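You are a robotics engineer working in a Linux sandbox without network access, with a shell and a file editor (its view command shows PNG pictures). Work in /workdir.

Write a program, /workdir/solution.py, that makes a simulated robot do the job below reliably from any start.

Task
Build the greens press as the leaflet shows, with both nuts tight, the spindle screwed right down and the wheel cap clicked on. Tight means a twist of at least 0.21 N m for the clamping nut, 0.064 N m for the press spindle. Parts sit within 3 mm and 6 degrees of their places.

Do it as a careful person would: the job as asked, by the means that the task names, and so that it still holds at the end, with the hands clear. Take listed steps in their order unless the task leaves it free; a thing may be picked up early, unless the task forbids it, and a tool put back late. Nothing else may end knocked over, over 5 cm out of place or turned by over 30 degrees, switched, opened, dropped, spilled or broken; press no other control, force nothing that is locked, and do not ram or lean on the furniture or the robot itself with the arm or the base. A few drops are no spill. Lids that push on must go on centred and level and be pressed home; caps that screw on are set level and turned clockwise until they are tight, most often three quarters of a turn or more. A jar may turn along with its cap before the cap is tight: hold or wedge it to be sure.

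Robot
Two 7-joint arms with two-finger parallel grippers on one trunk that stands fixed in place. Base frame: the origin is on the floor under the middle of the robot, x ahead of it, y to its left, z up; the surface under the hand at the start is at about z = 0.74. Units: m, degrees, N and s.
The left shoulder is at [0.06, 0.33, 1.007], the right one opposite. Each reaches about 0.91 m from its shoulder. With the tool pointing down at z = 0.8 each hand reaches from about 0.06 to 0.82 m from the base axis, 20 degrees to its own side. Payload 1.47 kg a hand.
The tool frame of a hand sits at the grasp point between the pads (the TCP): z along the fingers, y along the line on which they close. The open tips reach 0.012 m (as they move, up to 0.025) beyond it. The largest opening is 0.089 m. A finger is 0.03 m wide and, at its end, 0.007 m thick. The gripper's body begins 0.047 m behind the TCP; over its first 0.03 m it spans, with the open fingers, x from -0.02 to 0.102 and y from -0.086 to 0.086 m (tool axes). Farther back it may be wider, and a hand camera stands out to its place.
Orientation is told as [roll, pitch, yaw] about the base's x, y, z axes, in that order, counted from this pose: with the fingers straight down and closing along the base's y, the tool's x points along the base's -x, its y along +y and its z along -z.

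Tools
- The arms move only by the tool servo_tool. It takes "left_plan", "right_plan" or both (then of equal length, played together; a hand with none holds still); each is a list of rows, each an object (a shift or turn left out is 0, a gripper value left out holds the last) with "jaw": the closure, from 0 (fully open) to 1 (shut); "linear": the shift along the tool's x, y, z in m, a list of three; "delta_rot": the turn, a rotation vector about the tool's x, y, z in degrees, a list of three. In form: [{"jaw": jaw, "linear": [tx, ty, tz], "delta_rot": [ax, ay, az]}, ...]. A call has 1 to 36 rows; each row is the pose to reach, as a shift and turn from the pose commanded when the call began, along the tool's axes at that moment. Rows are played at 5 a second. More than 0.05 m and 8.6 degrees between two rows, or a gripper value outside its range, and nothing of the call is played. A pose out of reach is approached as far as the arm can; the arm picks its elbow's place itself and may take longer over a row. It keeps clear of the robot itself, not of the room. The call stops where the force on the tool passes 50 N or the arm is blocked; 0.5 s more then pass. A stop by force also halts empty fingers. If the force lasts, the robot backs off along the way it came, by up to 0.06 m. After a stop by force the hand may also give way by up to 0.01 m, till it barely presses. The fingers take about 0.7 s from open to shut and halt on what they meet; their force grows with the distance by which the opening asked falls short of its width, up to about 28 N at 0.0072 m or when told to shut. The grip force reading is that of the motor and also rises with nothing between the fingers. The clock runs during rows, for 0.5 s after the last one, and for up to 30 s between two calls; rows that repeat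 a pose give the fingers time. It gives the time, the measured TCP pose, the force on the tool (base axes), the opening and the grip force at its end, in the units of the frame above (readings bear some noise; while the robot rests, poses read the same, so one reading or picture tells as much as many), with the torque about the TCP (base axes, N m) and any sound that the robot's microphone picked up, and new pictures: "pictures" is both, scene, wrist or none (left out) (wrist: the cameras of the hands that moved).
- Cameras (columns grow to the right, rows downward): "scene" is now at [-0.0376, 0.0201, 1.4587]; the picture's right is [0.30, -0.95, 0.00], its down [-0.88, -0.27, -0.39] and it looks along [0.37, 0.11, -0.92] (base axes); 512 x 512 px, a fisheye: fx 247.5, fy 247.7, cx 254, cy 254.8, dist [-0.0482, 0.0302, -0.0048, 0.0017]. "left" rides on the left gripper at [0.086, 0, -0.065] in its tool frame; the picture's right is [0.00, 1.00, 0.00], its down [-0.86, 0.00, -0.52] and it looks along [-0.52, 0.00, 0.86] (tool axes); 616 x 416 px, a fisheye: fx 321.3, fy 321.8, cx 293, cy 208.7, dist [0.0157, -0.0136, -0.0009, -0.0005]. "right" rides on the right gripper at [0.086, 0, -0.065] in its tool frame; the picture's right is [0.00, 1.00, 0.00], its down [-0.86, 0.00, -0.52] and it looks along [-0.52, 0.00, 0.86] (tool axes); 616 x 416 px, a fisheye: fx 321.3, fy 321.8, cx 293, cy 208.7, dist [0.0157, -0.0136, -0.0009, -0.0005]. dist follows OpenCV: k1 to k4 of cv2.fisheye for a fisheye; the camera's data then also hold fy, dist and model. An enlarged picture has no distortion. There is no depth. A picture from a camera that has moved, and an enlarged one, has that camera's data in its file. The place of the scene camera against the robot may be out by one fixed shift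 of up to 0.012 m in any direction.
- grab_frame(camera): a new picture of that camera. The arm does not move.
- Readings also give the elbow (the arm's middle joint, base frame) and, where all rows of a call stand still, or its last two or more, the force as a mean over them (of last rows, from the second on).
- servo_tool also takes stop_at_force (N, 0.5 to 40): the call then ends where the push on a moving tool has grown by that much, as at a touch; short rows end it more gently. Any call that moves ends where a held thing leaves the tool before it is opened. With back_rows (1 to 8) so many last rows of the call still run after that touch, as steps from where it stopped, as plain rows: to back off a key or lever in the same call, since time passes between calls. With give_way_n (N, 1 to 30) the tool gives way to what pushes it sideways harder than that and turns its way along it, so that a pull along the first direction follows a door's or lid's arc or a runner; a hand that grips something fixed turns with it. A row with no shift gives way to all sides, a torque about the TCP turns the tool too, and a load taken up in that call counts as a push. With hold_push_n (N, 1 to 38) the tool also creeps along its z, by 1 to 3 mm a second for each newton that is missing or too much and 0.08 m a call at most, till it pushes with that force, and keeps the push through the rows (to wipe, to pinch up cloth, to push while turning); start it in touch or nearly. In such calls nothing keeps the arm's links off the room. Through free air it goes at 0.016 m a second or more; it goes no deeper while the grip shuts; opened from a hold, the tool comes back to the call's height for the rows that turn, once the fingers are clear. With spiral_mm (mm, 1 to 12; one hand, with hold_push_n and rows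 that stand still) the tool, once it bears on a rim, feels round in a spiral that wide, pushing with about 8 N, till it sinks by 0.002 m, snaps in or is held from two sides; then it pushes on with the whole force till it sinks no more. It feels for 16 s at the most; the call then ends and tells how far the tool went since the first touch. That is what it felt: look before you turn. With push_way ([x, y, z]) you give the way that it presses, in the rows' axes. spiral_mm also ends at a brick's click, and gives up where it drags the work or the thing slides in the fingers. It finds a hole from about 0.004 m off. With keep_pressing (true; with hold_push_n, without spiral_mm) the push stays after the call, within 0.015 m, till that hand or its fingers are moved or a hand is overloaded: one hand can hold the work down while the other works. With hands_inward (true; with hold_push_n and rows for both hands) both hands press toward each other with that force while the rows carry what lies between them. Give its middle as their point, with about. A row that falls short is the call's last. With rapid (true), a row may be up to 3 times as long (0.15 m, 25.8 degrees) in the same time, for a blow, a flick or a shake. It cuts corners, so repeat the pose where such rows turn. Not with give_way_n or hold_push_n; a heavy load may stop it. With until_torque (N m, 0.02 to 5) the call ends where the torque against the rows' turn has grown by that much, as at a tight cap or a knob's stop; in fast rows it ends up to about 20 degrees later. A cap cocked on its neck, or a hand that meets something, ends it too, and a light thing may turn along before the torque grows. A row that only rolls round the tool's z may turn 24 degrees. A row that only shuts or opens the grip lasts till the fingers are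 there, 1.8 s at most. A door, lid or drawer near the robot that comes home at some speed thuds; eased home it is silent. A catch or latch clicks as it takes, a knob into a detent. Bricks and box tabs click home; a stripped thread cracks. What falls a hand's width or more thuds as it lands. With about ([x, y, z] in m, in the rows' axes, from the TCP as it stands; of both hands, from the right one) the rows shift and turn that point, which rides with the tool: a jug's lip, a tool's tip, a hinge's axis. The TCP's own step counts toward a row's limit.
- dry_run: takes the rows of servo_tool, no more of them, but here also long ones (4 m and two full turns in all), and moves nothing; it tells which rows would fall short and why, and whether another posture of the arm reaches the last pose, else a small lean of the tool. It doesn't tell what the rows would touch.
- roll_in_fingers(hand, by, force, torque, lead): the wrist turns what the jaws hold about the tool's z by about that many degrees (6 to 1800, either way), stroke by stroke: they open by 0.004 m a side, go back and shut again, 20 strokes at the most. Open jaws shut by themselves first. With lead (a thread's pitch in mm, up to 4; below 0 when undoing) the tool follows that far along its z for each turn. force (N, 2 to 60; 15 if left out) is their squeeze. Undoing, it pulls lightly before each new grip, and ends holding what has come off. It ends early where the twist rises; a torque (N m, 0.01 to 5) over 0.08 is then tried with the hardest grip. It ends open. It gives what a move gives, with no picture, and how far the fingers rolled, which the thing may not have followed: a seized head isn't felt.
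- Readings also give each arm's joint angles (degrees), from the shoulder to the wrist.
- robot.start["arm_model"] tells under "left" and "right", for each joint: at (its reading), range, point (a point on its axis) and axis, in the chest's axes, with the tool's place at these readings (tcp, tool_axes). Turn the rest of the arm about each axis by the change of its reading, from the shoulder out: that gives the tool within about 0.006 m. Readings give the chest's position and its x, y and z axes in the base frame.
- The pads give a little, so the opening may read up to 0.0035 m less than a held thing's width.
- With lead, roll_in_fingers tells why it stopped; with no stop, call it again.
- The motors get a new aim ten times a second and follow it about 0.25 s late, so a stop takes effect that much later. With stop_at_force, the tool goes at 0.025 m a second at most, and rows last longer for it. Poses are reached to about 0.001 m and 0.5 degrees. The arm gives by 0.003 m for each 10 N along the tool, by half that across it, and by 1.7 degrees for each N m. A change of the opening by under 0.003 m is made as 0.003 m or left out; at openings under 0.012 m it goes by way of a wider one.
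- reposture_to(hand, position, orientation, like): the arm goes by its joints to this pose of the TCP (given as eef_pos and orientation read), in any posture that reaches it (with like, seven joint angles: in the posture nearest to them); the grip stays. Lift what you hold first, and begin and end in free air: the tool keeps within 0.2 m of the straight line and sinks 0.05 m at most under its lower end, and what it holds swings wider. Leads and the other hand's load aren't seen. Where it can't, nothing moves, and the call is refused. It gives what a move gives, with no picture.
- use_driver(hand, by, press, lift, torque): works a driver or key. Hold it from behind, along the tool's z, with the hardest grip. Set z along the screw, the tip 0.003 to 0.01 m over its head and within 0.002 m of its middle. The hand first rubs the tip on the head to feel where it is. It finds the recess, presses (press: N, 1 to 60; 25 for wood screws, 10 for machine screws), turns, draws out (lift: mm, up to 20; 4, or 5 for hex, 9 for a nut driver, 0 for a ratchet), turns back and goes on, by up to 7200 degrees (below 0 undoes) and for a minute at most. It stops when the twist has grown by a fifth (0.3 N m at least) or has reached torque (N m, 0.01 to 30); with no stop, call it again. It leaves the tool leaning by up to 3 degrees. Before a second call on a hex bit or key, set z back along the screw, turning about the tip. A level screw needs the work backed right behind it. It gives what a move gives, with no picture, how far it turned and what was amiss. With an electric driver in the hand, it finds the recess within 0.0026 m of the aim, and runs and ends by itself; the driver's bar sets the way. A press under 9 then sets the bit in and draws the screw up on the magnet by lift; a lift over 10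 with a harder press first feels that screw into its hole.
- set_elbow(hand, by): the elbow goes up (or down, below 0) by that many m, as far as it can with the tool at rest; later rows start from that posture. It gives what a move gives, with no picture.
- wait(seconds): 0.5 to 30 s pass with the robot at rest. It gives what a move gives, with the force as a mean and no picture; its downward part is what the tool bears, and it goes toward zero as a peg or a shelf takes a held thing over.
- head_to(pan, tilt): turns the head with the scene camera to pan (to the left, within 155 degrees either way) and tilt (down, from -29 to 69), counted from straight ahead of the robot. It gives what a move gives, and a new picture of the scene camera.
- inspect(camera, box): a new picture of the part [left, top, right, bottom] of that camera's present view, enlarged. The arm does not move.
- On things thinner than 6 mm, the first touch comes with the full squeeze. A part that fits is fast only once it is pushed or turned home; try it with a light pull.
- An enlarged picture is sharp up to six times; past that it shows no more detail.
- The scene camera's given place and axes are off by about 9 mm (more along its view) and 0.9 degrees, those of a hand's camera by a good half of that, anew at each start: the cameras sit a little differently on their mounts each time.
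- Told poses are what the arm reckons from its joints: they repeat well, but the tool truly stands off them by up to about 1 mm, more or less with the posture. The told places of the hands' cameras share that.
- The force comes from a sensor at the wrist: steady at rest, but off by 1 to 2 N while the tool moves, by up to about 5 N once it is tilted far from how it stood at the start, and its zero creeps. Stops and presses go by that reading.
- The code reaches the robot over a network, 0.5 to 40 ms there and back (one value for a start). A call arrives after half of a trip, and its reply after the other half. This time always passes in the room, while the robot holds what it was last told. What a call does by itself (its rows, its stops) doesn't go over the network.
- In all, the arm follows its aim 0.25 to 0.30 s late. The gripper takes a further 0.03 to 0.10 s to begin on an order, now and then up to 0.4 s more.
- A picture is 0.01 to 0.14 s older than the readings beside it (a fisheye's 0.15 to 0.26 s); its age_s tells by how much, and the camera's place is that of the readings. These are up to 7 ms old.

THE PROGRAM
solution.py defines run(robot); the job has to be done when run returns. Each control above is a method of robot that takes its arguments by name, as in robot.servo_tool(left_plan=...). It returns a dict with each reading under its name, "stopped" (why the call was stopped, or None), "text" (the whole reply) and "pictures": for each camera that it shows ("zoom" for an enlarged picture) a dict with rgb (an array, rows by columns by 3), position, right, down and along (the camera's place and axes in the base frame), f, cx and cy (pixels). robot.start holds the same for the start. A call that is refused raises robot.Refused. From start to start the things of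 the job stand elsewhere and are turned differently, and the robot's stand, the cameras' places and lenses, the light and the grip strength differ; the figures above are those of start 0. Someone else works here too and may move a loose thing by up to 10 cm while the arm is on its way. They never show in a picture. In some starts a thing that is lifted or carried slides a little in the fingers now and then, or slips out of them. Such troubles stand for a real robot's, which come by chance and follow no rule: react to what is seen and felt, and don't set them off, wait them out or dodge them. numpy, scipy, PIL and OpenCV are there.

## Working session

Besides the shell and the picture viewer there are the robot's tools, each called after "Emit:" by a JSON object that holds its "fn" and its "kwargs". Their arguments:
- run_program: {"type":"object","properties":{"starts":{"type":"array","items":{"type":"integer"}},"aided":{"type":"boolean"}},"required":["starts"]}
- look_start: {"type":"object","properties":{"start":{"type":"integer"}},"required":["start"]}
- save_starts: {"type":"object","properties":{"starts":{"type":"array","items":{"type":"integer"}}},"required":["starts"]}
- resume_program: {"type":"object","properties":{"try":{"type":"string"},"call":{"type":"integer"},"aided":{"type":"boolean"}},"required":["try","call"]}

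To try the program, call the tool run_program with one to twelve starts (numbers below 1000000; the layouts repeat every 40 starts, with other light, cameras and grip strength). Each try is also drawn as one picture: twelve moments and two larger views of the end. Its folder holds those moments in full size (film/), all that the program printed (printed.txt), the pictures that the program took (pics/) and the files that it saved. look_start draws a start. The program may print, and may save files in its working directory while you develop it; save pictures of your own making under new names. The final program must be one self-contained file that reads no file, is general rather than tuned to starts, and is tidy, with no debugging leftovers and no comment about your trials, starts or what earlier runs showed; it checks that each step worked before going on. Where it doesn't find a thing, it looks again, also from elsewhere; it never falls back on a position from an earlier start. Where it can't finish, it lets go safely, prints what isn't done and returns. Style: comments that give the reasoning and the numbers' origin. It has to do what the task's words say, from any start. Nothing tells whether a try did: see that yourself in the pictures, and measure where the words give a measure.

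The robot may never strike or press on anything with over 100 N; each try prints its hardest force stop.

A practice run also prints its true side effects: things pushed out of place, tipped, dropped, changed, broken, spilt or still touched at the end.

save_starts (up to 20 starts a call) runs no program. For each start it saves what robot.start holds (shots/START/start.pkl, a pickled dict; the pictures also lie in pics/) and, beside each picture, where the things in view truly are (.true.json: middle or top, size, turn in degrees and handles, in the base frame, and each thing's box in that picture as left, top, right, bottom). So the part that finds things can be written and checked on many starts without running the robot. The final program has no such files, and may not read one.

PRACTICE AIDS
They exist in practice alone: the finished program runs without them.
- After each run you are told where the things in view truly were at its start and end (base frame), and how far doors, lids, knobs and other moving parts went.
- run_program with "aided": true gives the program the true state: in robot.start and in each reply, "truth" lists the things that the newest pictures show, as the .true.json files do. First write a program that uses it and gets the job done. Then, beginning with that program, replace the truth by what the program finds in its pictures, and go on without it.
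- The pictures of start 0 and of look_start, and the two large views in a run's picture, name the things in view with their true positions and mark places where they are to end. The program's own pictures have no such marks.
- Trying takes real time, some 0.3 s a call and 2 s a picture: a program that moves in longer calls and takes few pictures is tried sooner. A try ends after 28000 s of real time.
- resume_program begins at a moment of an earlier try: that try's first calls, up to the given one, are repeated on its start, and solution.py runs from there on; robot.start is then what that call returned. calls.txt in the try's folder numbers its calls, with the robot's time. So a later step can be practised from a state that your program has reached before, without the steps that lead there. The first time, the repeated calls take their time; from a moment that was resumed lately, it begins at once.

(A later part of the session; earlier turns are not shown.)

```bash
cd /workdir; cat src/p7_cell.py
```

```text
# --------------------------------------------------------------------------
# The workplace: finding parts, picking them up and putting them down
# --------------------------------------------------------------------------

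# What to look for and how many. Things of a rare colour or a large size come first,
# so that they can't be mistaken for the later ones.
KIT = {BEAM: 2, WHEEL: 1, STAND: 1, DISH: 1, PLATE: 1, CUP: 1, TRIVET: 1, LEAFLET: 1,
       SLEEVE: 2, BLOCK: 1, BUSH: 1, NUT: 2, WASHER: 2, CAP: 1, SPINDLE: 1, SPACER: 2}
# From these places, a third of a metre up, the hand cameras see all that the hands reach.
LOOKOUTS = {"right": [(0.72, -0.22), (0.42, -0.2)],
            "left": [(0.42, 0.55), (0.7, 0.55), (0.69, 0.18), (0.44, 0.18)]}
# Where a camera is checked from: height, bearing and distance aside. Turning the hand shows up an
# error in the camera's place, going aside one in its roll, and coming closer one in its aim.
FAR = [(0.23, -110, -0.07), (0.23, 0, 0), (0.23, 110, 0.07)]        # high enough to clear the rods
NEAR = [(0.055, -110, 0), (0.11, 0, -0.07), (0.055, 0, 0), (0.11, 0, 0.07), (0.055, 110, 0)]
SEEN = 0.45         # the share of its edges that a thing must show to count as being there
GLIMPSED = 0.3      # the same for a part that has just been felt to be there
TOUCH = 5           # N: well above the force reading's noise, well below what the pads hold


class Workplace:
    def __init__(self, robot):
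        self.robot = robot
        self.arms = [Arm(robot, "right"), Arm(robot, "left")]
        self.things = []        # everything known to be on the table
        self.loose = []         # those of them that are still to be fitted
        self.letdowns = []      # where a closer look didn't find what was expected
        self.survey, self.rounds = None, 0

    # ---- taking turns

    def park(self, arm):
        """Move a hand up and out to its own side, clear of the table and the other arm."""
        home = hand_pose((0.33, 0.55 * arm.sign, 1.1), 40 * arm.sign)
        if apart(arm.pose, home) > 0.02:
            arm.travel(home, self.things, OPEN)
        if arm.twisted():
            arm.untwist()

    def go(self, arm, pose, opening=None):
        for other in self.arms:
            if other is not arm or (arm.twisted() and arm.load is None):
                self.park(other)
        arm.travel(pose, self.things, opening)

    def others(self, part):
        return [thing for thing in self.things if thing is not part]

    # ---- looking over the table

    def look_round(self, arm):
        """Pictures of the arm's side of the table; each round sees it from a new angle."""
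        swing = (0, 1, -1)[self.rounds % 3]
        views = []
        for x, y in LOOKOUTS[arm.side]:
            self.go(arm, hand_pose((x - 0.02 * abs(swing), y + 0.05 * swing, 1.08), -20 * swing, 24), OPEN)
            views.append(arm.picture())
        return views

    def calibrate(self, arm, thing, stations, span):
        """Correct the hand camera's pose by views of a flat part. Returns whether it worked."""
        views, middle = [], thing.pose[:3, 3]
        for height, way, aside in stations:
            way += arm.outward(middle)
            pose = hand_pose(middle + aside * heading(way + 90) + (0, 0, height), way)
            self.go(arm, arm.raised(pose, self.things, MARGIN, OPEN))
            views.append(arm.close_up(thing.points(), 2 * span + 2 * MM))
            views[-1].hidden_by = self.others(thing)
        fix, pose, agreed = calibrate(views, thing, span)
        if agreed:
            arm.fix, thing.pose = arm.fix @ fix, pose
        return agreed

    def take_stock(self):
        """Calibrate the cameras and find everything."""
        views, marks = [], {}
        for arm in self.arms:
            arm.unwind()
        for arm in self.arms:
            while arm not in marks:
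                own = self.look_round(arm)
                survey = Survey(own)
                # A hand that points down reaches 0.65 m with ease.
                area = survey.within([arm.shoulder], 0.65)
                flat = (thing for shape in (WHEEL, BEAM, TRIVET)
                        for score, thing in survey.detect(shape, [], area) if score > 0.35)
                mark = next((thing for thing in flat if self.calibrate(arm, thing, FAR, 12 * MM)), None)
                if mark is not None:
                    marks[arm] = mark
                elif self.rounds < 3:
                    self.rounds += 1
                else:
                    raise Trouble(f"the {arm.side} camera finds no part to check itself on")
            for view in own:
                view.correct(arm.fix)
            views += own
        self.list_kit(views)
        # Now that the obstacles are known, the cameras can be checked from close by.
        for arm, mark in reversed(marks.items()):
            flat = sorted((thing for thing in self.loose if thing.shape in (WHEEL, BEAM)),
                          key=lambda thing: apart(thing.pose, mark.pose))
            any(self.calibrate(arm, thing, NEAR, 2 * MM) for thing in flat
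                if np.linalg.norm((thing.middle() - arm.shoulder)[:2]) < 0.68)

    def missing(self, shape):
        return KIT[shape] - sum(thing.shape is shape for thing in self.things)

    def list_kit(self, views=()):
        """Find all that is missing. A faint match counts only after looks from more angles."""
        views = list(views)
        for looks, least in enumerate((0.3, 0.22, 0.15)):
            if looks or not views:
                self.rounds += 1
                views += [view for arm in self.arms for view in self.look_round(arm)]
            self.survey = Survey(views)
            for shape in KIT:
                for _ in range(self.missing(shape)):
                    self.pick_out(shape, least)
            if not any(self.missing(shape) for shape in KIT if shape not in (LEAFLET, BLOCK)):
                return

    def pick_out(self, shape, least):
        """Add the likeliest thing of this shape to the known ones, if it scores at least this."""
        stands = [thing.middle() for thing in self.things if thing.shape is STAND]
        # The leaflet matters only if it stands by the press, anything else if it is in reach.
        area = (self.survey.within(stands, 0.4) if shape is LEAFLET and stands
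                else self.survey.within([arm.shoulder for arm in self.arms], REACH))
        known = [thing for thing in self.things if not (shape is SLEEVE and thing.shape is PEG)]
        found = [(score * 0.5 ** sum(apart(thing.pose, pose) < 0.02 for pose in self.letdowns), thing)
                 for score, thing in self.survey.detect(shape, known, area)]
        score, thing = max(found, key=lambda pair: pair[0], default=(0, None))
        # Of mere obstacles, rather one too many. Many things in a room are grey like the spindle.
        if score < {LEAFLET: 0.15, BLOCK: 0.15, SPINDLE: 1.6 * least}.get(shape, least):
            return
        self.things.append(thing)
        if shape.pinches:
            self.loose.append(thing)
        if shape is SLEEVE and thing.pose[2, 3] > TABLE + 4 * MM:
            self.things.append(Thing(PEG, standing(*thing.pose[:2, 3])))

    def forget(self, thing):
        self.things, self.loose = self.others(thing), [part for part in self.loose if part is not thing]

    def find(self, shape):
        """The loose things of this shape. If one is missing, the table is looked over again."""
        if self.missing(shape):
            for part in self.loose:     # whatever moved it may have moved others as well
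                self.forget(part)
            self.list_kit()
        known = [thing for thing in (self.loose if shape.pinches else self.things) if thing.shape is shape]
        if not known:
            raise Trouble(f"the {shape.name} is nowhere to be seen")
        return known

    # ---- looking closely

    def measure(self, views, thing, span, turns=0):
        """The pose of a thing that rests where it is thought to, give or take `span`, and its support."""
        for view in views:
            view.hidden_by = self.others(thing)
        # The two edges of a thin wall are easily mixed up, so a poor match is sought anew
        # from a little nearer and farther.
        results = []
        for dz in (0, 2 * MM, -2 * MM):
            guess = search(views, thing.shape, shift(z=dz) @ thing.pose, span, thing.likely_turns(turns))
            results.append(fit(views, thing.shape, guess, [0.003, 0.003, 0.001, 0, 0, 3 if turns else 0]))
            if results[-1][1] > 0.75:
                break
        pose, support = max(results, key=lambda result: result[1])
        # One picture tells the distance poorly, so go along the line of sight to the known height.
        seen = carry(pose, views[0].edges(thing.shape, pose)[0] if support else [(0, 0, 0)])
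        ray = seen.mean(0) - views[0].pose[:3, 3] if len(seen) else np.array([0, 0, -1])
        return shift(*ray * (thing.pose[2, 3] - pose[2, 3]) / ray[2]) @ pose, support

    def hover(self, arm, pose, part):
        """Above a grasp: the open hand is clear of everything and its tips are over the part."""
        top = carry(part.pose, part.shape.body)[:, 2].max()
        tips = carry(pose, [(x, 0, tip_length(OPEN)) for x in (-PAD, PAD)])[:, 2].min()
        pose = shift(z=max(0, top + MARGIN - tips)) @ pose
        return arm.in_reach(arm.raised(pose, self.things, MARGIN, OPEN))

    def sight(self, grasp):
        """Go above a part and measure it. Returns whether it lies as the grasp expects."""
        arm, part = grasp.arm, grasp.thing
        self.go(arm, self.hover(arm, grasp.pose, part), OPEN)
        view = arm.close_up(part.points(), 15 * MM)
        pose, support = self.measure([view], part, 10 * MM, 8)
        if support < SEEN:
            self.letdowns.append(part.pose)
            self.forget(part)
            raise Trouble(f"the {part.shape.name} isn't where it was")
        moved, part.pose = apart(pose, part.pose), pose
        return moved < 6 * MM

    def feel_load(self, arm, view):
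        """Check how the part lies in the fingers. Returns whether it has slid."""
        part = arm.load
        part.pose = arm.pose @ arm.grip
        pose, support = self.measure([view], part, 3 * MM, 1)
        if apart(pose, part.pose) < 0.8 * MM and support > arm.grip_support - 0.2:
            return False
        # Between the pads it can only sink, swing about the line on which they close, and droop.
        pads = frame(carry(arm.pose, (0, 0, 0.015))) @ turn("Z", bearing(arm.pose[:3, 1]) - 90)
        pose, support = max((fit([view], part.shape, shift(z=-drop * MM) @ part.pose,
                                 [0.0003, 0.0002, 0.004, 1, 6, 0], 4 * MM, pads) for drop in (0, 4, 8)),
                            key=lambda result: result[1])
        if support > SEEN:
            part.pose, arm.grip, arm.grip_support = pose, inverse(arm.pose) @ pose, support
        return True

    # ---- handling

    def take(self, grasp):
        """Come down on a part from above, shut the fingers on it and lift it clear."""
        arm, part, width = grasp.arm, grasp.thing, grasp.pinch.width
        target = part.pose @ grasp.hold
        above = frame(np.r_[target[:2, 3], arm.pose[2, 3]], target[:3, :3])
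        arm.set_jaws(grasp.opening)
        arm.play(arm.line(arm.pose, above) + arm.line(above, target, 5 * MM) + [target], stop_at_force=TOUCH)
        if arm.pose[2, 3] - target[2, 3] > 2 * MM:
            raise Trouble(f"the fingers met something on their way to the {part.shape.name}")
        arm.set_jaws(0)
        if not arm.holds(width):
            raise Trouble(f"the fingers shut to {arm.width / MM:.0f} mm on the {part.shape.name}")
        # The pads have centred the part between them; while it still rests, its height is sure.
        grip = inverse(arm.pose) @ part.pose
        grip[1, 3] = inverse(grasp.hold)[1, 3]
        part.pose = arm.pose @ grip
        pose, support = self.measure([arm.close_up(part.points(), 6 * MM)], part, 3 * MM, 2)
        arm.load, arm.held_width, arm.grip_support = part, arm.width, support
        # A bowl that is held by its wall is seen too much from the side to be measured well.
        arm.grip = inverse(arm.pose) @ pose if support > SEEN and part.shape not in (DISH, CUP) else grip
        stopped = arm.move(arm.raised(arm.pose, self.others(part), MARGIN, *arm.bulk()), 0.015)
        if stopped or arm.lost_load():
            raise Trouble(f"the {part.shape.name} didn't come along: {stopped}")

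    def aim_at(self, arm, seat, mate):
        """Carry the load above its seat and line it up, by one picture of both it and its mate.

        Returns the seat as that picture shows it."""
        part = arm.load
        self.go(arm, arm.raised(seat @ inverse(arm.grip), self.others(part), MARGIN, *arm.bulk()))
        part.pose = arm.pose @ arm.grip
        view = arm.close_up(np.vstack([part.points(), carry(seat, part.shape.body)]), 12 * MM)
        self.feel_load(arm, view)
        if mate is not None:
            pose, support = self.measure([view], mate, 3 * MM)
            if support > SEEN:
                seat = pose @ inverse(mate.pose) @ seat
        arm.move(shift(z=part.pose[2, 3] - seat[2, 3]) @ seat @ inverse(arm.grip))
        return seat

    def lower(self, arm, seat):
        """Lower the load to its seat; where it catches on a rim, feel for the way in."""
        part, goal, free = arm.load, seat @ inverse(arm.grip), arm.force
        # A wide part touches early, since it hangs up to two degrees askew.
        slack = 2 * MM + part.shape.radius / 28
        for force in [TOUCH] + [2 * TOUCH] * 5:     # a part on a rod rubs a little
            before = arm.pose[2, 3]
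            arm.move(shift(z=-MM) @ goal, 3 * MM, stop_at_force=force)
            if before - arm.pose[2, 3] < 1.5 * MM and arm.pose[2, 3] - goal[2, 3] > slack:
                # A tight fit takes a firm push; the pads hold 25 N.
                arm.push(25, spiral_mm=2) if part.shape in (BUSH, CAP) else arm.push(8, spiral_mm=4)
            if arm.lost_load():
                raise Trouble(f"the {part.shape.name} left the fingers")
            if arm.pose[2, 3] - goal[2, 3] < slack:
                return
            # The arm gives by 0.15 mm a newton across the tool; going that way ends the rubbing.
            goal[:2, 3] = arm.pose[:2, 3]
            arm.move(shift(*(arm.force - free)[:2] * 0.15 * MM) @ arm.pose)
        raise Trouble(f"the {part.shape.name} sticks {(arm.pose[2, 3] - goal[2, 3]) / MM:.0f} mm above its seat")

    def let_go(self, arm, seat, opening):
        """Open the fingers, rise, and measure where the part has come to rest."""
        part, arm.load = arm.load, None
        part.pose = frame(np.r_[(arm.pose @ arm.grip)[:2, 3], seat[2, 3]], seat[:3, :3])
        arm.set_jaws(opening)
        arm.move(self.hover(arm, arm.pose, part), 0.015)
        arm.set_jaws(OPEN)
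        pose, support = self.measure([arm.close_up(part.points(), 10 * MM)], part, 4 * MM, 4)
        if support < GLIMPSED:
            self.forget(part)
            raise Trouble(f"the {part.shape.name} isn't where it was put")
        part.pose = pose

    def move_part(self, pick, place, mate=None, drop=0.0):
        """One pick and place; the part is let go `drop` above its seat.

        If it doesn't lie as the grasp expects, it is left there for a new plan."""
        arm, part = pick.arm, pick.thing
        if not self.sight(pick):
            return
        self.take(pick)
        seat = self.aim_at(arm, place.pose @ inverse(pick.hold), mate)
        self.lower(arm, shift(z=drop) @ seat)
        if drop:
            # A long part swings between the pads before the wrist feels that one end has caught.
            self.feel_load(arm, arm.close_up(carry(arm.pose @ arm.grip, part.shape.body), 0))
            if lean(part.pose) > 2:
                raise Trouble(f"the {part.shape.name} has caught at one end")
        self.let_go(arm, seat, pick.opening)

    def recover(self):
        """After a mishap, get both hands empty and up in the clear."""
        for arm in self.arms:
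            if arm.load is not None and arm.lost_load():
                self.forget(arm.load)
                arm.load = None
            if arm.load is not None:
                arm.move(arm.raised(arm.pose, self.others(arm.load), MARGIN, *arm.bulk()), 0.01)
                self.put_aside(arm)
            else:
                arm.set_jaws(min(OPEN, arm.width + 8 * MM))
                arm.move(arm.raised(shift(z=0.01) @ arm.pose, self.things, MARGIN, OPEN), 0.015)

    def put_aside(self, arm):
        """Set the load down on a free place of the table, with the grip that the hand has on it."""
        part, opening = arm.load, arm.width + 10 * MM
        for spot, rest in product(self.spare_places(part), (np.eye(4), *part.shape.rests)):
            seats = [spot @ turn("Z", yaw) @ rest for yaw in range(0, 360, 30)]
            seat = min(seats, key=lambda seat: arm.cost(seat @ inverse(arm.grip)))
            pose = seat @ inverse(arm.grip)
            if np.isfinite(arm.cost(pose)) and clearance(arm.balls(pose, opening), self.others(part)) > 0:
                self.lower(arm, self.aim_at(arm, seat, None))
                return self.let_go(arm, seat, opening)
        raise Trouble(f"there is no room to put the {part.shape.name} down")

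    def spare_places(self, part):
        """Free places on the table for this part, those first that are nearest to both shoulders."""
        survey = self.survey
        size = max(part.shape.radius, part.shape.height / 2)
        room = np.minimum(survey.room(self.others(part)), survey.inland - 0.02)
        far = np.max([np.linalg.norm(survey.grid - arm.shoulder[:2], axis=2) for arm in self.arms], axis=0)
        cost = np.where(room > min(size + 0.015, 0.09), np.abs(far - 0.58) - room, np.inf)
        for _ in range(5):
            cell = np.unravel_index(cost.argmin(), cost.shape)
            if np.isfinite(cost[cell]):
                yield standing(*survey.grid[cell])
                cost[np.linalg.norm(survey.grid - survey.grid[cell], axis=2) < 0.07] = np.inf

    def next_move(self, part, seat, arm, slants):
        """The grasps of the first move on the way to the seat, and whether it ends there.

        What the arm can't take as it lies is first stood upright where it can."""
        shape, others = part.shape, self.others(part)
        if lean(part.pose) < 20 and (moves := plan_move(part, seat, [arm], others, slants)):
            return moves, True
        spots = [spot for spot in self.spare_places(part)
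                 if plan_move(Thing(shape, spot), seat, [arm], others, slants)]
        for spot in spots:
            if moves := plan_move(part, spot, self.arms, others, SLANTS):
                return moves, False
        # What can't be stood up from where it lies is laid down nearer, pointing a better way.
        for spot in spots:
            options = []
            for rest, yaw in product([rest for rest in shape.rests if 20 < lean(rest) < 160], range(0, 360, 45)):
                between = Thing(shape, spot @ turn("Z", yaw) @ rest)
                if ((then := plan_move(between, spot, self.arms, others, SLANTS))
                        and (first := plan_move(part, between.pose, self.arms, others, SLANTS))):
                    options.append(first + then)
            if options:
                return min(options, key=lambda grasps: sum(grasp.cost() for grasp in grasps))[:2], False
        self.letdowns.append(part.pose)
        self.forget(part)       # it, or something next to it, may have been seen wrongly
        raise Trouble(f"no hand can take the {part.shape.name} to its place")
```

```bash
cd /workdir; cat src/p8_job.py; cat dev/h_base.py dev/h_job.py dev/h_sp.py dev/mk.sh
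```

```text
# --------------------------------------------------------------------------
# The job
# --------------------------------------------------------------------------

class Step:
    """One part and its seat (mm, degrees) on a base. `mate` is what it has to be lined up with.

    The part is brought to `entry` mm above its seat; the rest of the way it is
    screwed or pressed. Or it is let go `drop` mm above its seat, and slides there."""

    def __init__(self, shape, z, x=0, yaw=0, base=STAND, mate=None, entry=0.0, drop=0.0):
        self.shape, self.base, self.mate = shape, base, mate
        self.seat, self.entry, self.drop = standing(x * MM, 0, z * MM, yaw), entry * MM, drop * MM


RODS = (ROD_X, -ROD_X)
# The leaflet's order. Each height is the sum of the parts' sizes below it.
# The rods thicken at 160 mm. A beam held by its middle jams there at the slightest tilt,
# while a free one finds its way; so it is let go just above, with both rods through it.
# The threads begin 7.6 mm (nut) and 9.3 mm (spindle) before their ends, as felt by the hand.
STEPS = [Step(DISH, 10), Step(TRIVET, 14, yaw=45), Step(CUP, 26), Step(PLATE, 30),
         *[Step(SLEEVE, 10, x, mate=STAND) for x in RODS],
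         Step(BEAM, 120, drop=44),
         *[Step(SPACER, 132, x, mate=STAND) for x in RODS],
         Step(BUSH, 122, mate=BEAM),
         Step(BEAM, 148, drop=16),
         *[Step(WASHER, 160, x, mate=STAND) for x in RODS],
         *[Step(NUT, 168, x, mate=STAND, entry=7.6) for x in RODS],
         Step(SPINDLE, 112, mate=BUSH, entry=9.3),
         Step(WHEEL, 67, base=SQUARED_SPINDLE),
         Step(CAP, 85, base=SQUARED_SPINDLE, mate=SQUARED_SPINDLE)]
# Pitch (mm) and twist (N m): about half as much again as the 0.21 and 0.064 that count as tight.
THREADS = {NUT: (1.25, 0.3), SPINDLE: (1.5, 0.1)}
FIRM = 38           # N: push fits take up to about 35
TRIES = 6


class Press(Workplace):
    def __init__(self, robot):
        super().__init__(robot)
        # One hand measures the stand and fits the parts, so that its errors cancel; the stand
        # is on the left. The other hand brings what that one can't reach.
        self.fitter = self.arms[1]
        self.fitted = []        # the stand and all that is on it

    def latest(self, shape):
        return next((thing for thing in reversed(self.fitted) if thing.shape is shape), None)

    def locate_stand(self):
        """Measure each rod from right above it. The fitted parts go with the stand."""
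        self.fitted = self.fitted or self.find(STAND)
        arm, stand, rods = self.fitter, self.fitted[0], []
        way = arm.outward(stand.pose[:3, 3])
        way += wrap(bearing(stand.pose[:3, 0]) - way, 180)
        for x in RODS:
            rod = carry(stand.pose, [(x * MM, 0, z * MM) for z in (155, 181, 215)])
            poses = [arm.raised(hand_pose(rod[2], way, 0, roll), self.things, MARGIN, OPEN)
                     for roll in (0, 10, -10, 20, -20)]
            self.go(arm, min(poses, key=arm.cost), OPEN)
            pose, support = self.measure([arm.close_up(rod[:2], 12 * MM)], stand, 8 * MM)
            if support < GLIMPSED:
                raise Trouble("the stand's rods aren't where they were")
            rods.append(carry(pose, (x * MM, 0, 0)))
        change = standing(*np.mean(rods, axis=0), bearing(rods[0] - rods[1])) @ inverse(stand.pose)
        for thing in self.fitted:
            thing.pose = change @ thing.pose

    def locate_square(self, spindle):
        """Measure from two sides how the spindle's square has ended up."""
        arm, views, foot = self.fitter, [], spindle.pose[:3, 3]
        for way in (0, -100):
            self.go(arm, hand_pose(foot + (0, 0, 0.125), arm.outward(foot) + way), OPEN)
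            views.append(arm.close_up(foot + [(0, 0, 0.045), (0, 0, 0.095)], 20 * MM))
            views[-1].hidden_by = self.others(spindle)
        guess = search(views, SQUARED_SPINDLE, spindle.pose, 4 * MM, range(-45, 45, 3))
        pose, support = fit(views, SQUARED_SPINDLE, guess, [0.002, 0.002, 0.004, 0, 0, 3], 3 * MM)
        if support < GLIMPSED:
            raise Trouble("the spindle's square can't be made out")
        for _ in range(2):
            pose = pose @ turn("Z", edge_turn(views, SQUARED_SPINDLE, pose))
        spindle.shape, spindle.pose = SQUARED_SPINDLE, pose

    def upright_over(self, point):
        """The arm that can best point straight down at this point, and that pose."""
        def pose(arm):
            return hand_pose(point, arm.outward(point))

        arm = min(self.arms, key=lambda arm: arm.stretch(pose(arm)))
        if self.fitter.stretch(pose(self.fitter)) < LONGEST:
            arm = self.fitter
        return arm, arm.in_reach(pose(arm))

    def feel_top(self, part, seat, force=0):
        """Press on a part with the shut fingertips. Returns how far it then stands above its seat."""
        arm, pose = self.upright_over(carry(seat, (0, 0, part.shape.height + tip_length(0))))
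        above = arm.in_reach(arm.raised(pose, self.things, MARGIN, 0))
        self.go(arm, above, 0)
        arm.set_jaws(0)
        if force:
            arm.move(shift(z=-3 * MM) @ pose, 3 * MM, stop_at_force=TOUCH)
            for _ in range(2):
                arm.push(force)
            arm.move(shift(z=force * 0.3 * MM + 3 * MM) @ arm.pose)      # the arm gives by 0.3 mm a newton
        arm.move(shift(z=-5 * MM) @ pose, 2 * MM, stop_at_force=TOUCH)
        height = arm.pose[2, 3] - pose[2, 3]
        arm.move(above)
        return height

    def screw_down(self, part, seat):
        """Turn a nut or the spindle until it is tight, and feel that it is right down."""
        (pitch, torque), pinch = THREADS[part.shape], part.shape.pinches[0]
        height = pinch.low + tip_length(pinch.width)        # of the TCP above the part's underside
        arm, pose = self.upright_over(carry(part.pose, (0, 0, height)))
        self.go(arm, self.hover(arm, pose, part), OPEN)
        seen, support = self.measure([arm.close_up(part.points(), 10 * MM)], part, 3 * MM, 30)
        if support > SEEN:
            pose[:2, 3] = seen[:2, 3]
        arm.set_jaws(pinch.width + 18 * MM)
        for _ in range(TRIES):      # a call makes about three turns, and there are six or seven
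            arm.move(pose, 5 * MM, stop_at_force=2 * TOUCH)
            stopped = arm.read(self.robot.roll_in_fingers(
                hand=arm.side, by=1800, force=15, torque=torque, lead=pitch))
            pose[2, 3] = max(arm.pose[2, 3], seat[2, 3] + height)
            part.pose = frame(pose[:3, 3] - (0, 0, height), seat[:3, :3])
            if stopped:
                break
        arm.move(self.hover(arm, arm.pose, part), 0.015)
        if "torque" not in (stopped or ""):
            raise Trouble(f"the {part.shape.name} doesn't get tight: {stopped}")
        if abs(gap := self.feel_top(part, part.pose) + part.pose[2, 3] - seat[2, 3]) > 2.5 * MM:
            raise Trouble(f"the {part.shape.name} is tight {gap / MM:.0f} mm above its seat")

    def look_for(self, part):
        """A part that has slipped out may have landed just where it was to go."""
        arm, pose = self.upright_over(carry(part.pose, (0, 0, part.shape.height)))
        self.go(arm, self.hover(arm, pose, part), OPEN)
        part.pose, support = self.measure([arm.close_up(part.points(), 10 * MM)], part, 5 * MM, 30)
        if support > 0.6:
            self.things.append(part)
            self.loose.append(part)

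    def bring(self, step, goal):
        """Move a part of the step's kind until it is seen to be at the goal. Returns it."""
        # A part that nothing guides is put down again if it is half the allowed 3 mm off.
        guided = step.mate or step.drop or step.base is not STAND
        if self.missing(step.shape):
            self.look_for(Thing(step.shape, goal))
        for tries in range(TRIES):
            part = min(self.find(step.shape), key=lambda part: np.linalg.norm((part.pose - goal)[:3, 3]))
            miss = as_step(inverse(goal) @ part.pose)
            askew = abs(wrap(miss[5], step.shape.period)) if step.shape is TRIVET else 0
            if np.linalg.norm(miss[:3]) < (4 if guided else 1.6 + 0.2 * tries) * MM and askew < 3:
                return part
            (pick, place), last = self.next_move(part, goal, self.fitter, SLANTS_TO_FIT)
            self.move_part(pick, place, *(self.latest(step.mate), step.drop) if last else ())
        raise Trouble(f"the {step.shape.name} doesn't come to rest at its place")

    def fit_part(self, step):
        if step.shape in (DISH, BEAM):
            self.locate_stand()
        seat = self.latest(step.base).pose @ step.seat
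        part = self.bring(step, shift(z=step.entry) @ seat)
        if step.shape in THREADS:
            self.screw_down(part, seat)
        if step.shape is NUT and (first := self.latest(NUT)):
            self.screw_down(first, first.pose)      # the second nut may have drawn the beams further down
        if step.shape is SPINDLE:
            self.locate_square(part)
        if step.shape is BUSH and (gap := self.feel_top(part, seat, FIRM)) > 2.5 * MM:
            raise Trouble(f"the bush stands {gap / MM:.0f} mm proud")
        if step.shape is CAP:
            self.feel_top(part, seat, FIRM)
            if not any("snap" in sound for arm in self.arms for sound in arm.heard):
                raise Trouble("the wheel cap didn't click")
        if step.shape is not SPINDLE:
            part.pose = seat
        self.loose.remove(part)
        self.fitted.append(part)

    def insist(self, action, *arguments):
        """Do something; after a mishap, clear up and try again."""
        for tries in range(TRIES):
            try:
                if tries:
                    self.recover()
                return action(*arguments)
            except (Trouble, self.robot.Refused) as trouble:
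                print(f"Mishap: {trouble}.")
        raise Trouble("it went wrong too often")

    def hands_off(self):
        self.recover()
        for arm in self.arms:
            self.park(arm)


def run(robot):
    press, steps = Press(robot), list(STEPS)
    try:
        press.insist(press.take_stock)
        while steps:
            press.insist(press.fit_part, steps[0])
            del steps[0]
        print("The press is built.")
    except Trouble:
        print("Not done: " + ", ".join(step.shape.name for step in steps) + ".")
    try:
        press.insist(press.hands_off)
    except Trouble:
        print("The hands could not be moved clear.")

# ---------------- dev harness
import pickle,time,os,traceback,sys
np.set_printoptions(precision=4,suppress=True,linewidth=200)
_print=print
def print(*a,**k):
    with open('log.txt','a') as f: _print(*a,file=f)
def say(*a): _print(*a); print(*a)
class Spy:
    def __init__(s,r,verbose=0): s.r=r; s.start=r.start; s.Refused=r.Refused; s.n=0; s.verbose=verbose; s.jmax=np.zeros(7); s.truth=None
    def __getattr__(s,name):
        f=getattr(s.r,name)
        def g(**k):
            rep=f(**k); s.n+=1
            if rep.get('truth'): s.truth=rep['truth']
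            for side in ('left','right'):
                if side+'_joint angles' in rep: s.jmax=np.maximum(s.jmax,np.abs(rep[side+'_joint angles']))
            if name not in ('grab_frame','inspect','wait','set_elbow') and (s.verbose or rep.get('stopped') or 'reach' in rep['text'] or 'hold_push_n' in k or name!='servo_tool'):
                side=k.get('hand') or ('left' if 'left_plan' in k else 'right')
                extra=[l for l in rep['text'].split('\n') if not l.startswith(('left_','right_','t:','chest','head pan','left joints allow','right joints allow'))]
                print('   #%d %s %s'%(s.n,name[:5],side[0]),{a:b for a,b in k.items() if 'plan' not in a and a not in('push_way','hand')},'z%.1f'%((rep.get(side+'_eef_pos',[0,0,TABLE])[2]-TABLE)*1e3),'F',rep.get(side+'_contact_force'),'w',rep.get(side+'_width'),' | '.join(extra).replace('the commanded pose now lies on the row\'s line, as far along as the tool got','').replace('the force on the tool changed by as much as was asked','FORCE').replace('hand out of reach, approached as far as the arm can','SHORT')[:330],rep.get(side+'_joint angles') if 'reach' in rep['text'] else '')
            return rep
        return g
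PICS=[0]
def draw(view,items,name):
    im=view.rgb.copy()
    for shape,pose in items:
        p,w=view.edges(shape,pose)
        if not len(p): continue
        px,n=view.outline(inverse(view.pose)@pose,p,w); off,cl=view.nearest_edges(px,n,3)
        for q,o,c in zip(px,off,cl): cv2.circle(im,(int(q[0]*16),int(q[1]*16)),16,(0,255,0) if c>.2 and abs(o)<1.5 else (255,0,255),-1,cv2.LINE_AA,4)
    PICS[0]+=1; cv2.putText(im,'%d %s'%(PICS[0],name),(4,18),0,.6,(255,255,0),2)
    cv2.imwrite('o%03d.jpg'%PICS[0],im[...,::-1])
def packv(v): return {k:x for k,x in v.__dict__.items() if k not in('tone','colours','hidden_by','open')}
def unpackv(d):
    v=View.__new__(View); v.__dict__.update(d); v.tone=cv2.GaussianBlur(np.log(v.rgb.astype(np.float32)+30),(0,0),.8); v.colours={}; v.hidden_by=[]
    v.correct(inverse(v.told)@v.pose); return v
SHAPES={v.name:v for v in list(globals().values()) if isinstance(v,Shape) and v is not SQUARED_SPINDLE}
LOOKS=[]; CALL=None
def mm(a,b):
    d=np.r_[(a[:3,3]-b[:3,3])*1e3,Rotation.from_matrix(a[:3,:3]@b[:3,:3].T).as_rotvec(degrees=True)]
    return '[%.1f %.1f %.1f|%.1f %.1f %.1f]'%tuple(d)
_measure=Workplace.measure
def measure(self,views,thing,*a,**k):
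    pose,sup=_measure(self,views,thing,*a,**k); who=sys._getframe(1).f_code.co_name
    for view in views:
        draw(view,[(thing.shape,pose)],who+' %.2f'%sup)
        LOOKS.append((PICS[0],who,packv(view),thing.shape.name,thing.pose,pose,sup,[(t.shape.name,t.pose) for t in view.hidden_by]))
    print('  o%d %s %s %s %.2f'%(PICS[0],who,thing.shape.name.split()[-1],mm(pose,thing.pose),sup))
    return pose,sup
Workplace.measure=measure
_feel=Workplace.feel_load
def feel(self,arm,view):
    g=arm.pose@arm.grip; r=_feel(self,arm,view)
    if r: print('    SLID',mm(arm.pose@arm.grip,g),'%.2f w%.1f'%(arm.grip_support,arm.width*1e3)); draw(view,[(arm.load.shape,arm.load.pose)],'slid')
    return r
Workplace.feel_load=feel
_cal=calibrate
def calibrate(views,thing,span):
    r=_cal(views,thing,span); print('  cal',thing.shape.name,as_step(r[0]),mm(r[1],thing.pose),r[2]); return r
def save_state(w,tag,extra=None):
    d=dict(n=w.robot.n,things=[(t.shape.name,t.pose,t in w.loose) for t in w.things],fix=[a.fix for a in w.arms],aim=[None,None],extra=extra,
           load=[(w.things.index(a.load),a.grip,a.held_width,a.grip_support) if a.load is not None else None for a in w.arms],mount=[a.mount for a in w.arms],lens=[packv(a.lens) for a in w.arms])
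    pickle.dump(d,open('state_%s.pkl'%tag,'wb')); print('STATE',tag,'call',w.robot.n)
    if w.survey is not None and not os.path.exists('survey.pkl'): pickle.dump([packv(v) for v in w.survey.views],open('survey.pkl','wb'))
def load_state(cls,robot,folder,tag):
    d=pickle.load(open('/workdir/runs/%s/state_%s.pkl'%(folder,tag),'rb'))
    st=dict(robot.start); st['pictures']=pickle.load(open('/workdir/shots/0/start.pkl','rb'))['pictures']
    if 'left_eef_pos' not in st: st.update({k:v for k,v in robot.wait(seconds=.5).items() if k!='pictures'}); d['n']+=1
    robot.start=st; w=cls(robot); robot.n=CALL or d["n"]
    w.things=[Thing(SHAPES[n],p) for n,p,_ in d['things']]; w.loose=[t for t,(_,_,l) in zip(w.things,d['things']) if l]
    for a,f,aim,l,m,le in zip(w.arms,d['fix'],d['aim'],d['load'],d['mount'],d['lens']):
        a.fix,a.mount,a.lens=f,m,unpackv(le)
        if l: a.load,a.grip,a.held_width,a.grip_support=w.things[l[0]],*l[1:]
    w.survey=Survey([unpackv(v) for v in pickle.load(open('/workdir/runs/%s/survey.pkl'%folder,'rb'))])
    return w,d['extra']

RESUME=None      # (folder, tag)
STOP_AFTER=None
_run=run
T0=time.time()
def save_press(w,tag):
    save_state(w,tag,[w.things.index(t) for t in w.fitted])
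    if w.survey is not None: pickle.dump([packv(v) for v in w.survey.views],open('survey%d.pkl'%w.rounds,'wb')) if not os.path.exists('survey%d.pkl'%w.rounds) else None
_fit_part=Press.fit_part
def fit_part(self,step):
    i=STEPS.index(step); print('=== step',i,step.shape.name,'t%.0f'%(time.time()-T0),'call',self.robot.n)
    _fit_part(self,step); save_press(self,'%d'%i)
    if STOP_AFTER==i: raise KeyboardInterrupt
Press.fit_part=fit_part
_take_stock=Press.take_stock
def take_stock(self):
    if RESUME: return
    _take_stock(self); save_press(self,'s')
    if STOP_AFTER=='s': raise KeyboardInterrupt
Press.take_stock=take_stock
_pick_out=Workplace.pick_out
def pick_out(self,shape,least):
    if not os.path.exists('survey%d.pkl'%self.rounds): pickle.dump([packv(v) for v in self.survey.views],open('survey%d.pkl'%self.rounds,'wb'))
    n=len(self.things); _pick_out(self,shape,least)
    t=self.things[n] if len(self.things)>n else None
    print('  found',shape.name,(t.pose[:3,3].round(3),round(lean(t.pose)),round(bearing(t.pose[:3,2] if lean(t.pose)>5 else t.pose[:3,0]))) if t else None,' '.join('%.2f'%s for s in DET[0][:3]))
Workplace.pick_out=pick_out
DET=[[]]; _detect=Survey.detect
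def detect(self,*a):
    r=_detect(self,*a); DET[0]=[s for s,_ in r]; return r
Survey.detect=detect
_next=Workplace.next_move
def next_move(self,part,*a):
    t=time.time(); (pick,place),last=r=_next(self,part,*a)
    print(' move',part.shape.name,pick.arm.side,part.pose[:3,3].round(3),pick.arm.angles(pick.pose).round(),pick.arm.angles(place.pose).round(),'roomy' if pick.roomy else 'tight','last' if last else 'stage %s'%place.thing.pose[:2,3],'%.1fs'%(time.time()-t),'call',self.robot.n); return r
Workplace.next_move=next_move
_ls=Press.locate_stand
def locate_stand(self):
    _ls(self); p=self.fitted[0].pose; print('  stand',p[:2,3],'%.2f'%bearing(p[:3,0]))
Press.locate_stand=locate_stand
_ft=Press.feel_top
def feel_top(self,part,seat,force=0):
    r=_ft(self,part,seat,force); print('  top',part.shape.name,'%.1f (seat %.1f)'%(r*1e3,(seat[2,3]-TABLE)*1e3)); return r
Press.feel_top=feel_top
_bring=Press.bring
def bring(self,step,goal):
    p=_bring(self,step,goal); print('  off',mm(p.pose,goal)); return p
Press.bring=bring
_fit=fit
def fit(views,shape,guess,*a):
    r=_fit(views,shape,guess,*a)
    if shape is SQUARED_SPINDLE and len(views)==2:
        for v in views: draw(v,[(shape,r[0])],'square')
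        print('  o%d square z%.1f yaw %.1f %.2f'%(PICS[0],(r[0][2,3]-TABLE)*1e3,bearing(r[0][:3,0]),r[1]))
    return r
_T=Trouble.__init__
def _tr(self,*a): _T(self,*a); say('TROUBLE',*a)
Trouble.__init__=_tr
def run(robot):
    global Press,STEPS
    robot=Spy(robot); box=[]
    try:
        if RESUME:
            w,ex=load_state(Press,robot,*RESUME); w.fitted=[w.things[i] for i in ex]
            if len(ex)>16: w.fitted[16].shape=SQUARED_SPINDLE
            n=max(0,len(ex)-1)
            w.insist(w.take_stock)
            for step in STEPS[n:]: w.insist(w.fit_part,step)
            w.insist(w.hands_off)
        else: _run(robot)
    except KeyboardInterrupt: pass
    except Exception: say(traceback.format_exc())
    say('calls',robot.n,'t%.0f'%(time.time()-T0),'jmax',robot.jmax.round()); pickle.dump(LOOKS,open('looks.pkl','wb'))
def stage(w):
    seat=w.find(STAND)[0].pose@STEPS[15].seat@shift(z=.0093)
    for i in range(5):
        sp=w.find(SPINDLE)[0]
        (pick,place),last=w.next_move(sp,seat,w.fitter,SLANTS_TO_FIT)
        if last: return w.sight(pick)
        w.move_part(pick,place)
def _run(robot):
    w=Press(robot); w.insist(w.take_stock); w.insist(stage,w); say('STAGED')
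#!/bin/bash
# builds solution.py from the parts, plus an optional harness
cd /workdir; cat src/p*.py "$@" > solution.py; python3 -m py_compile solution.py
```

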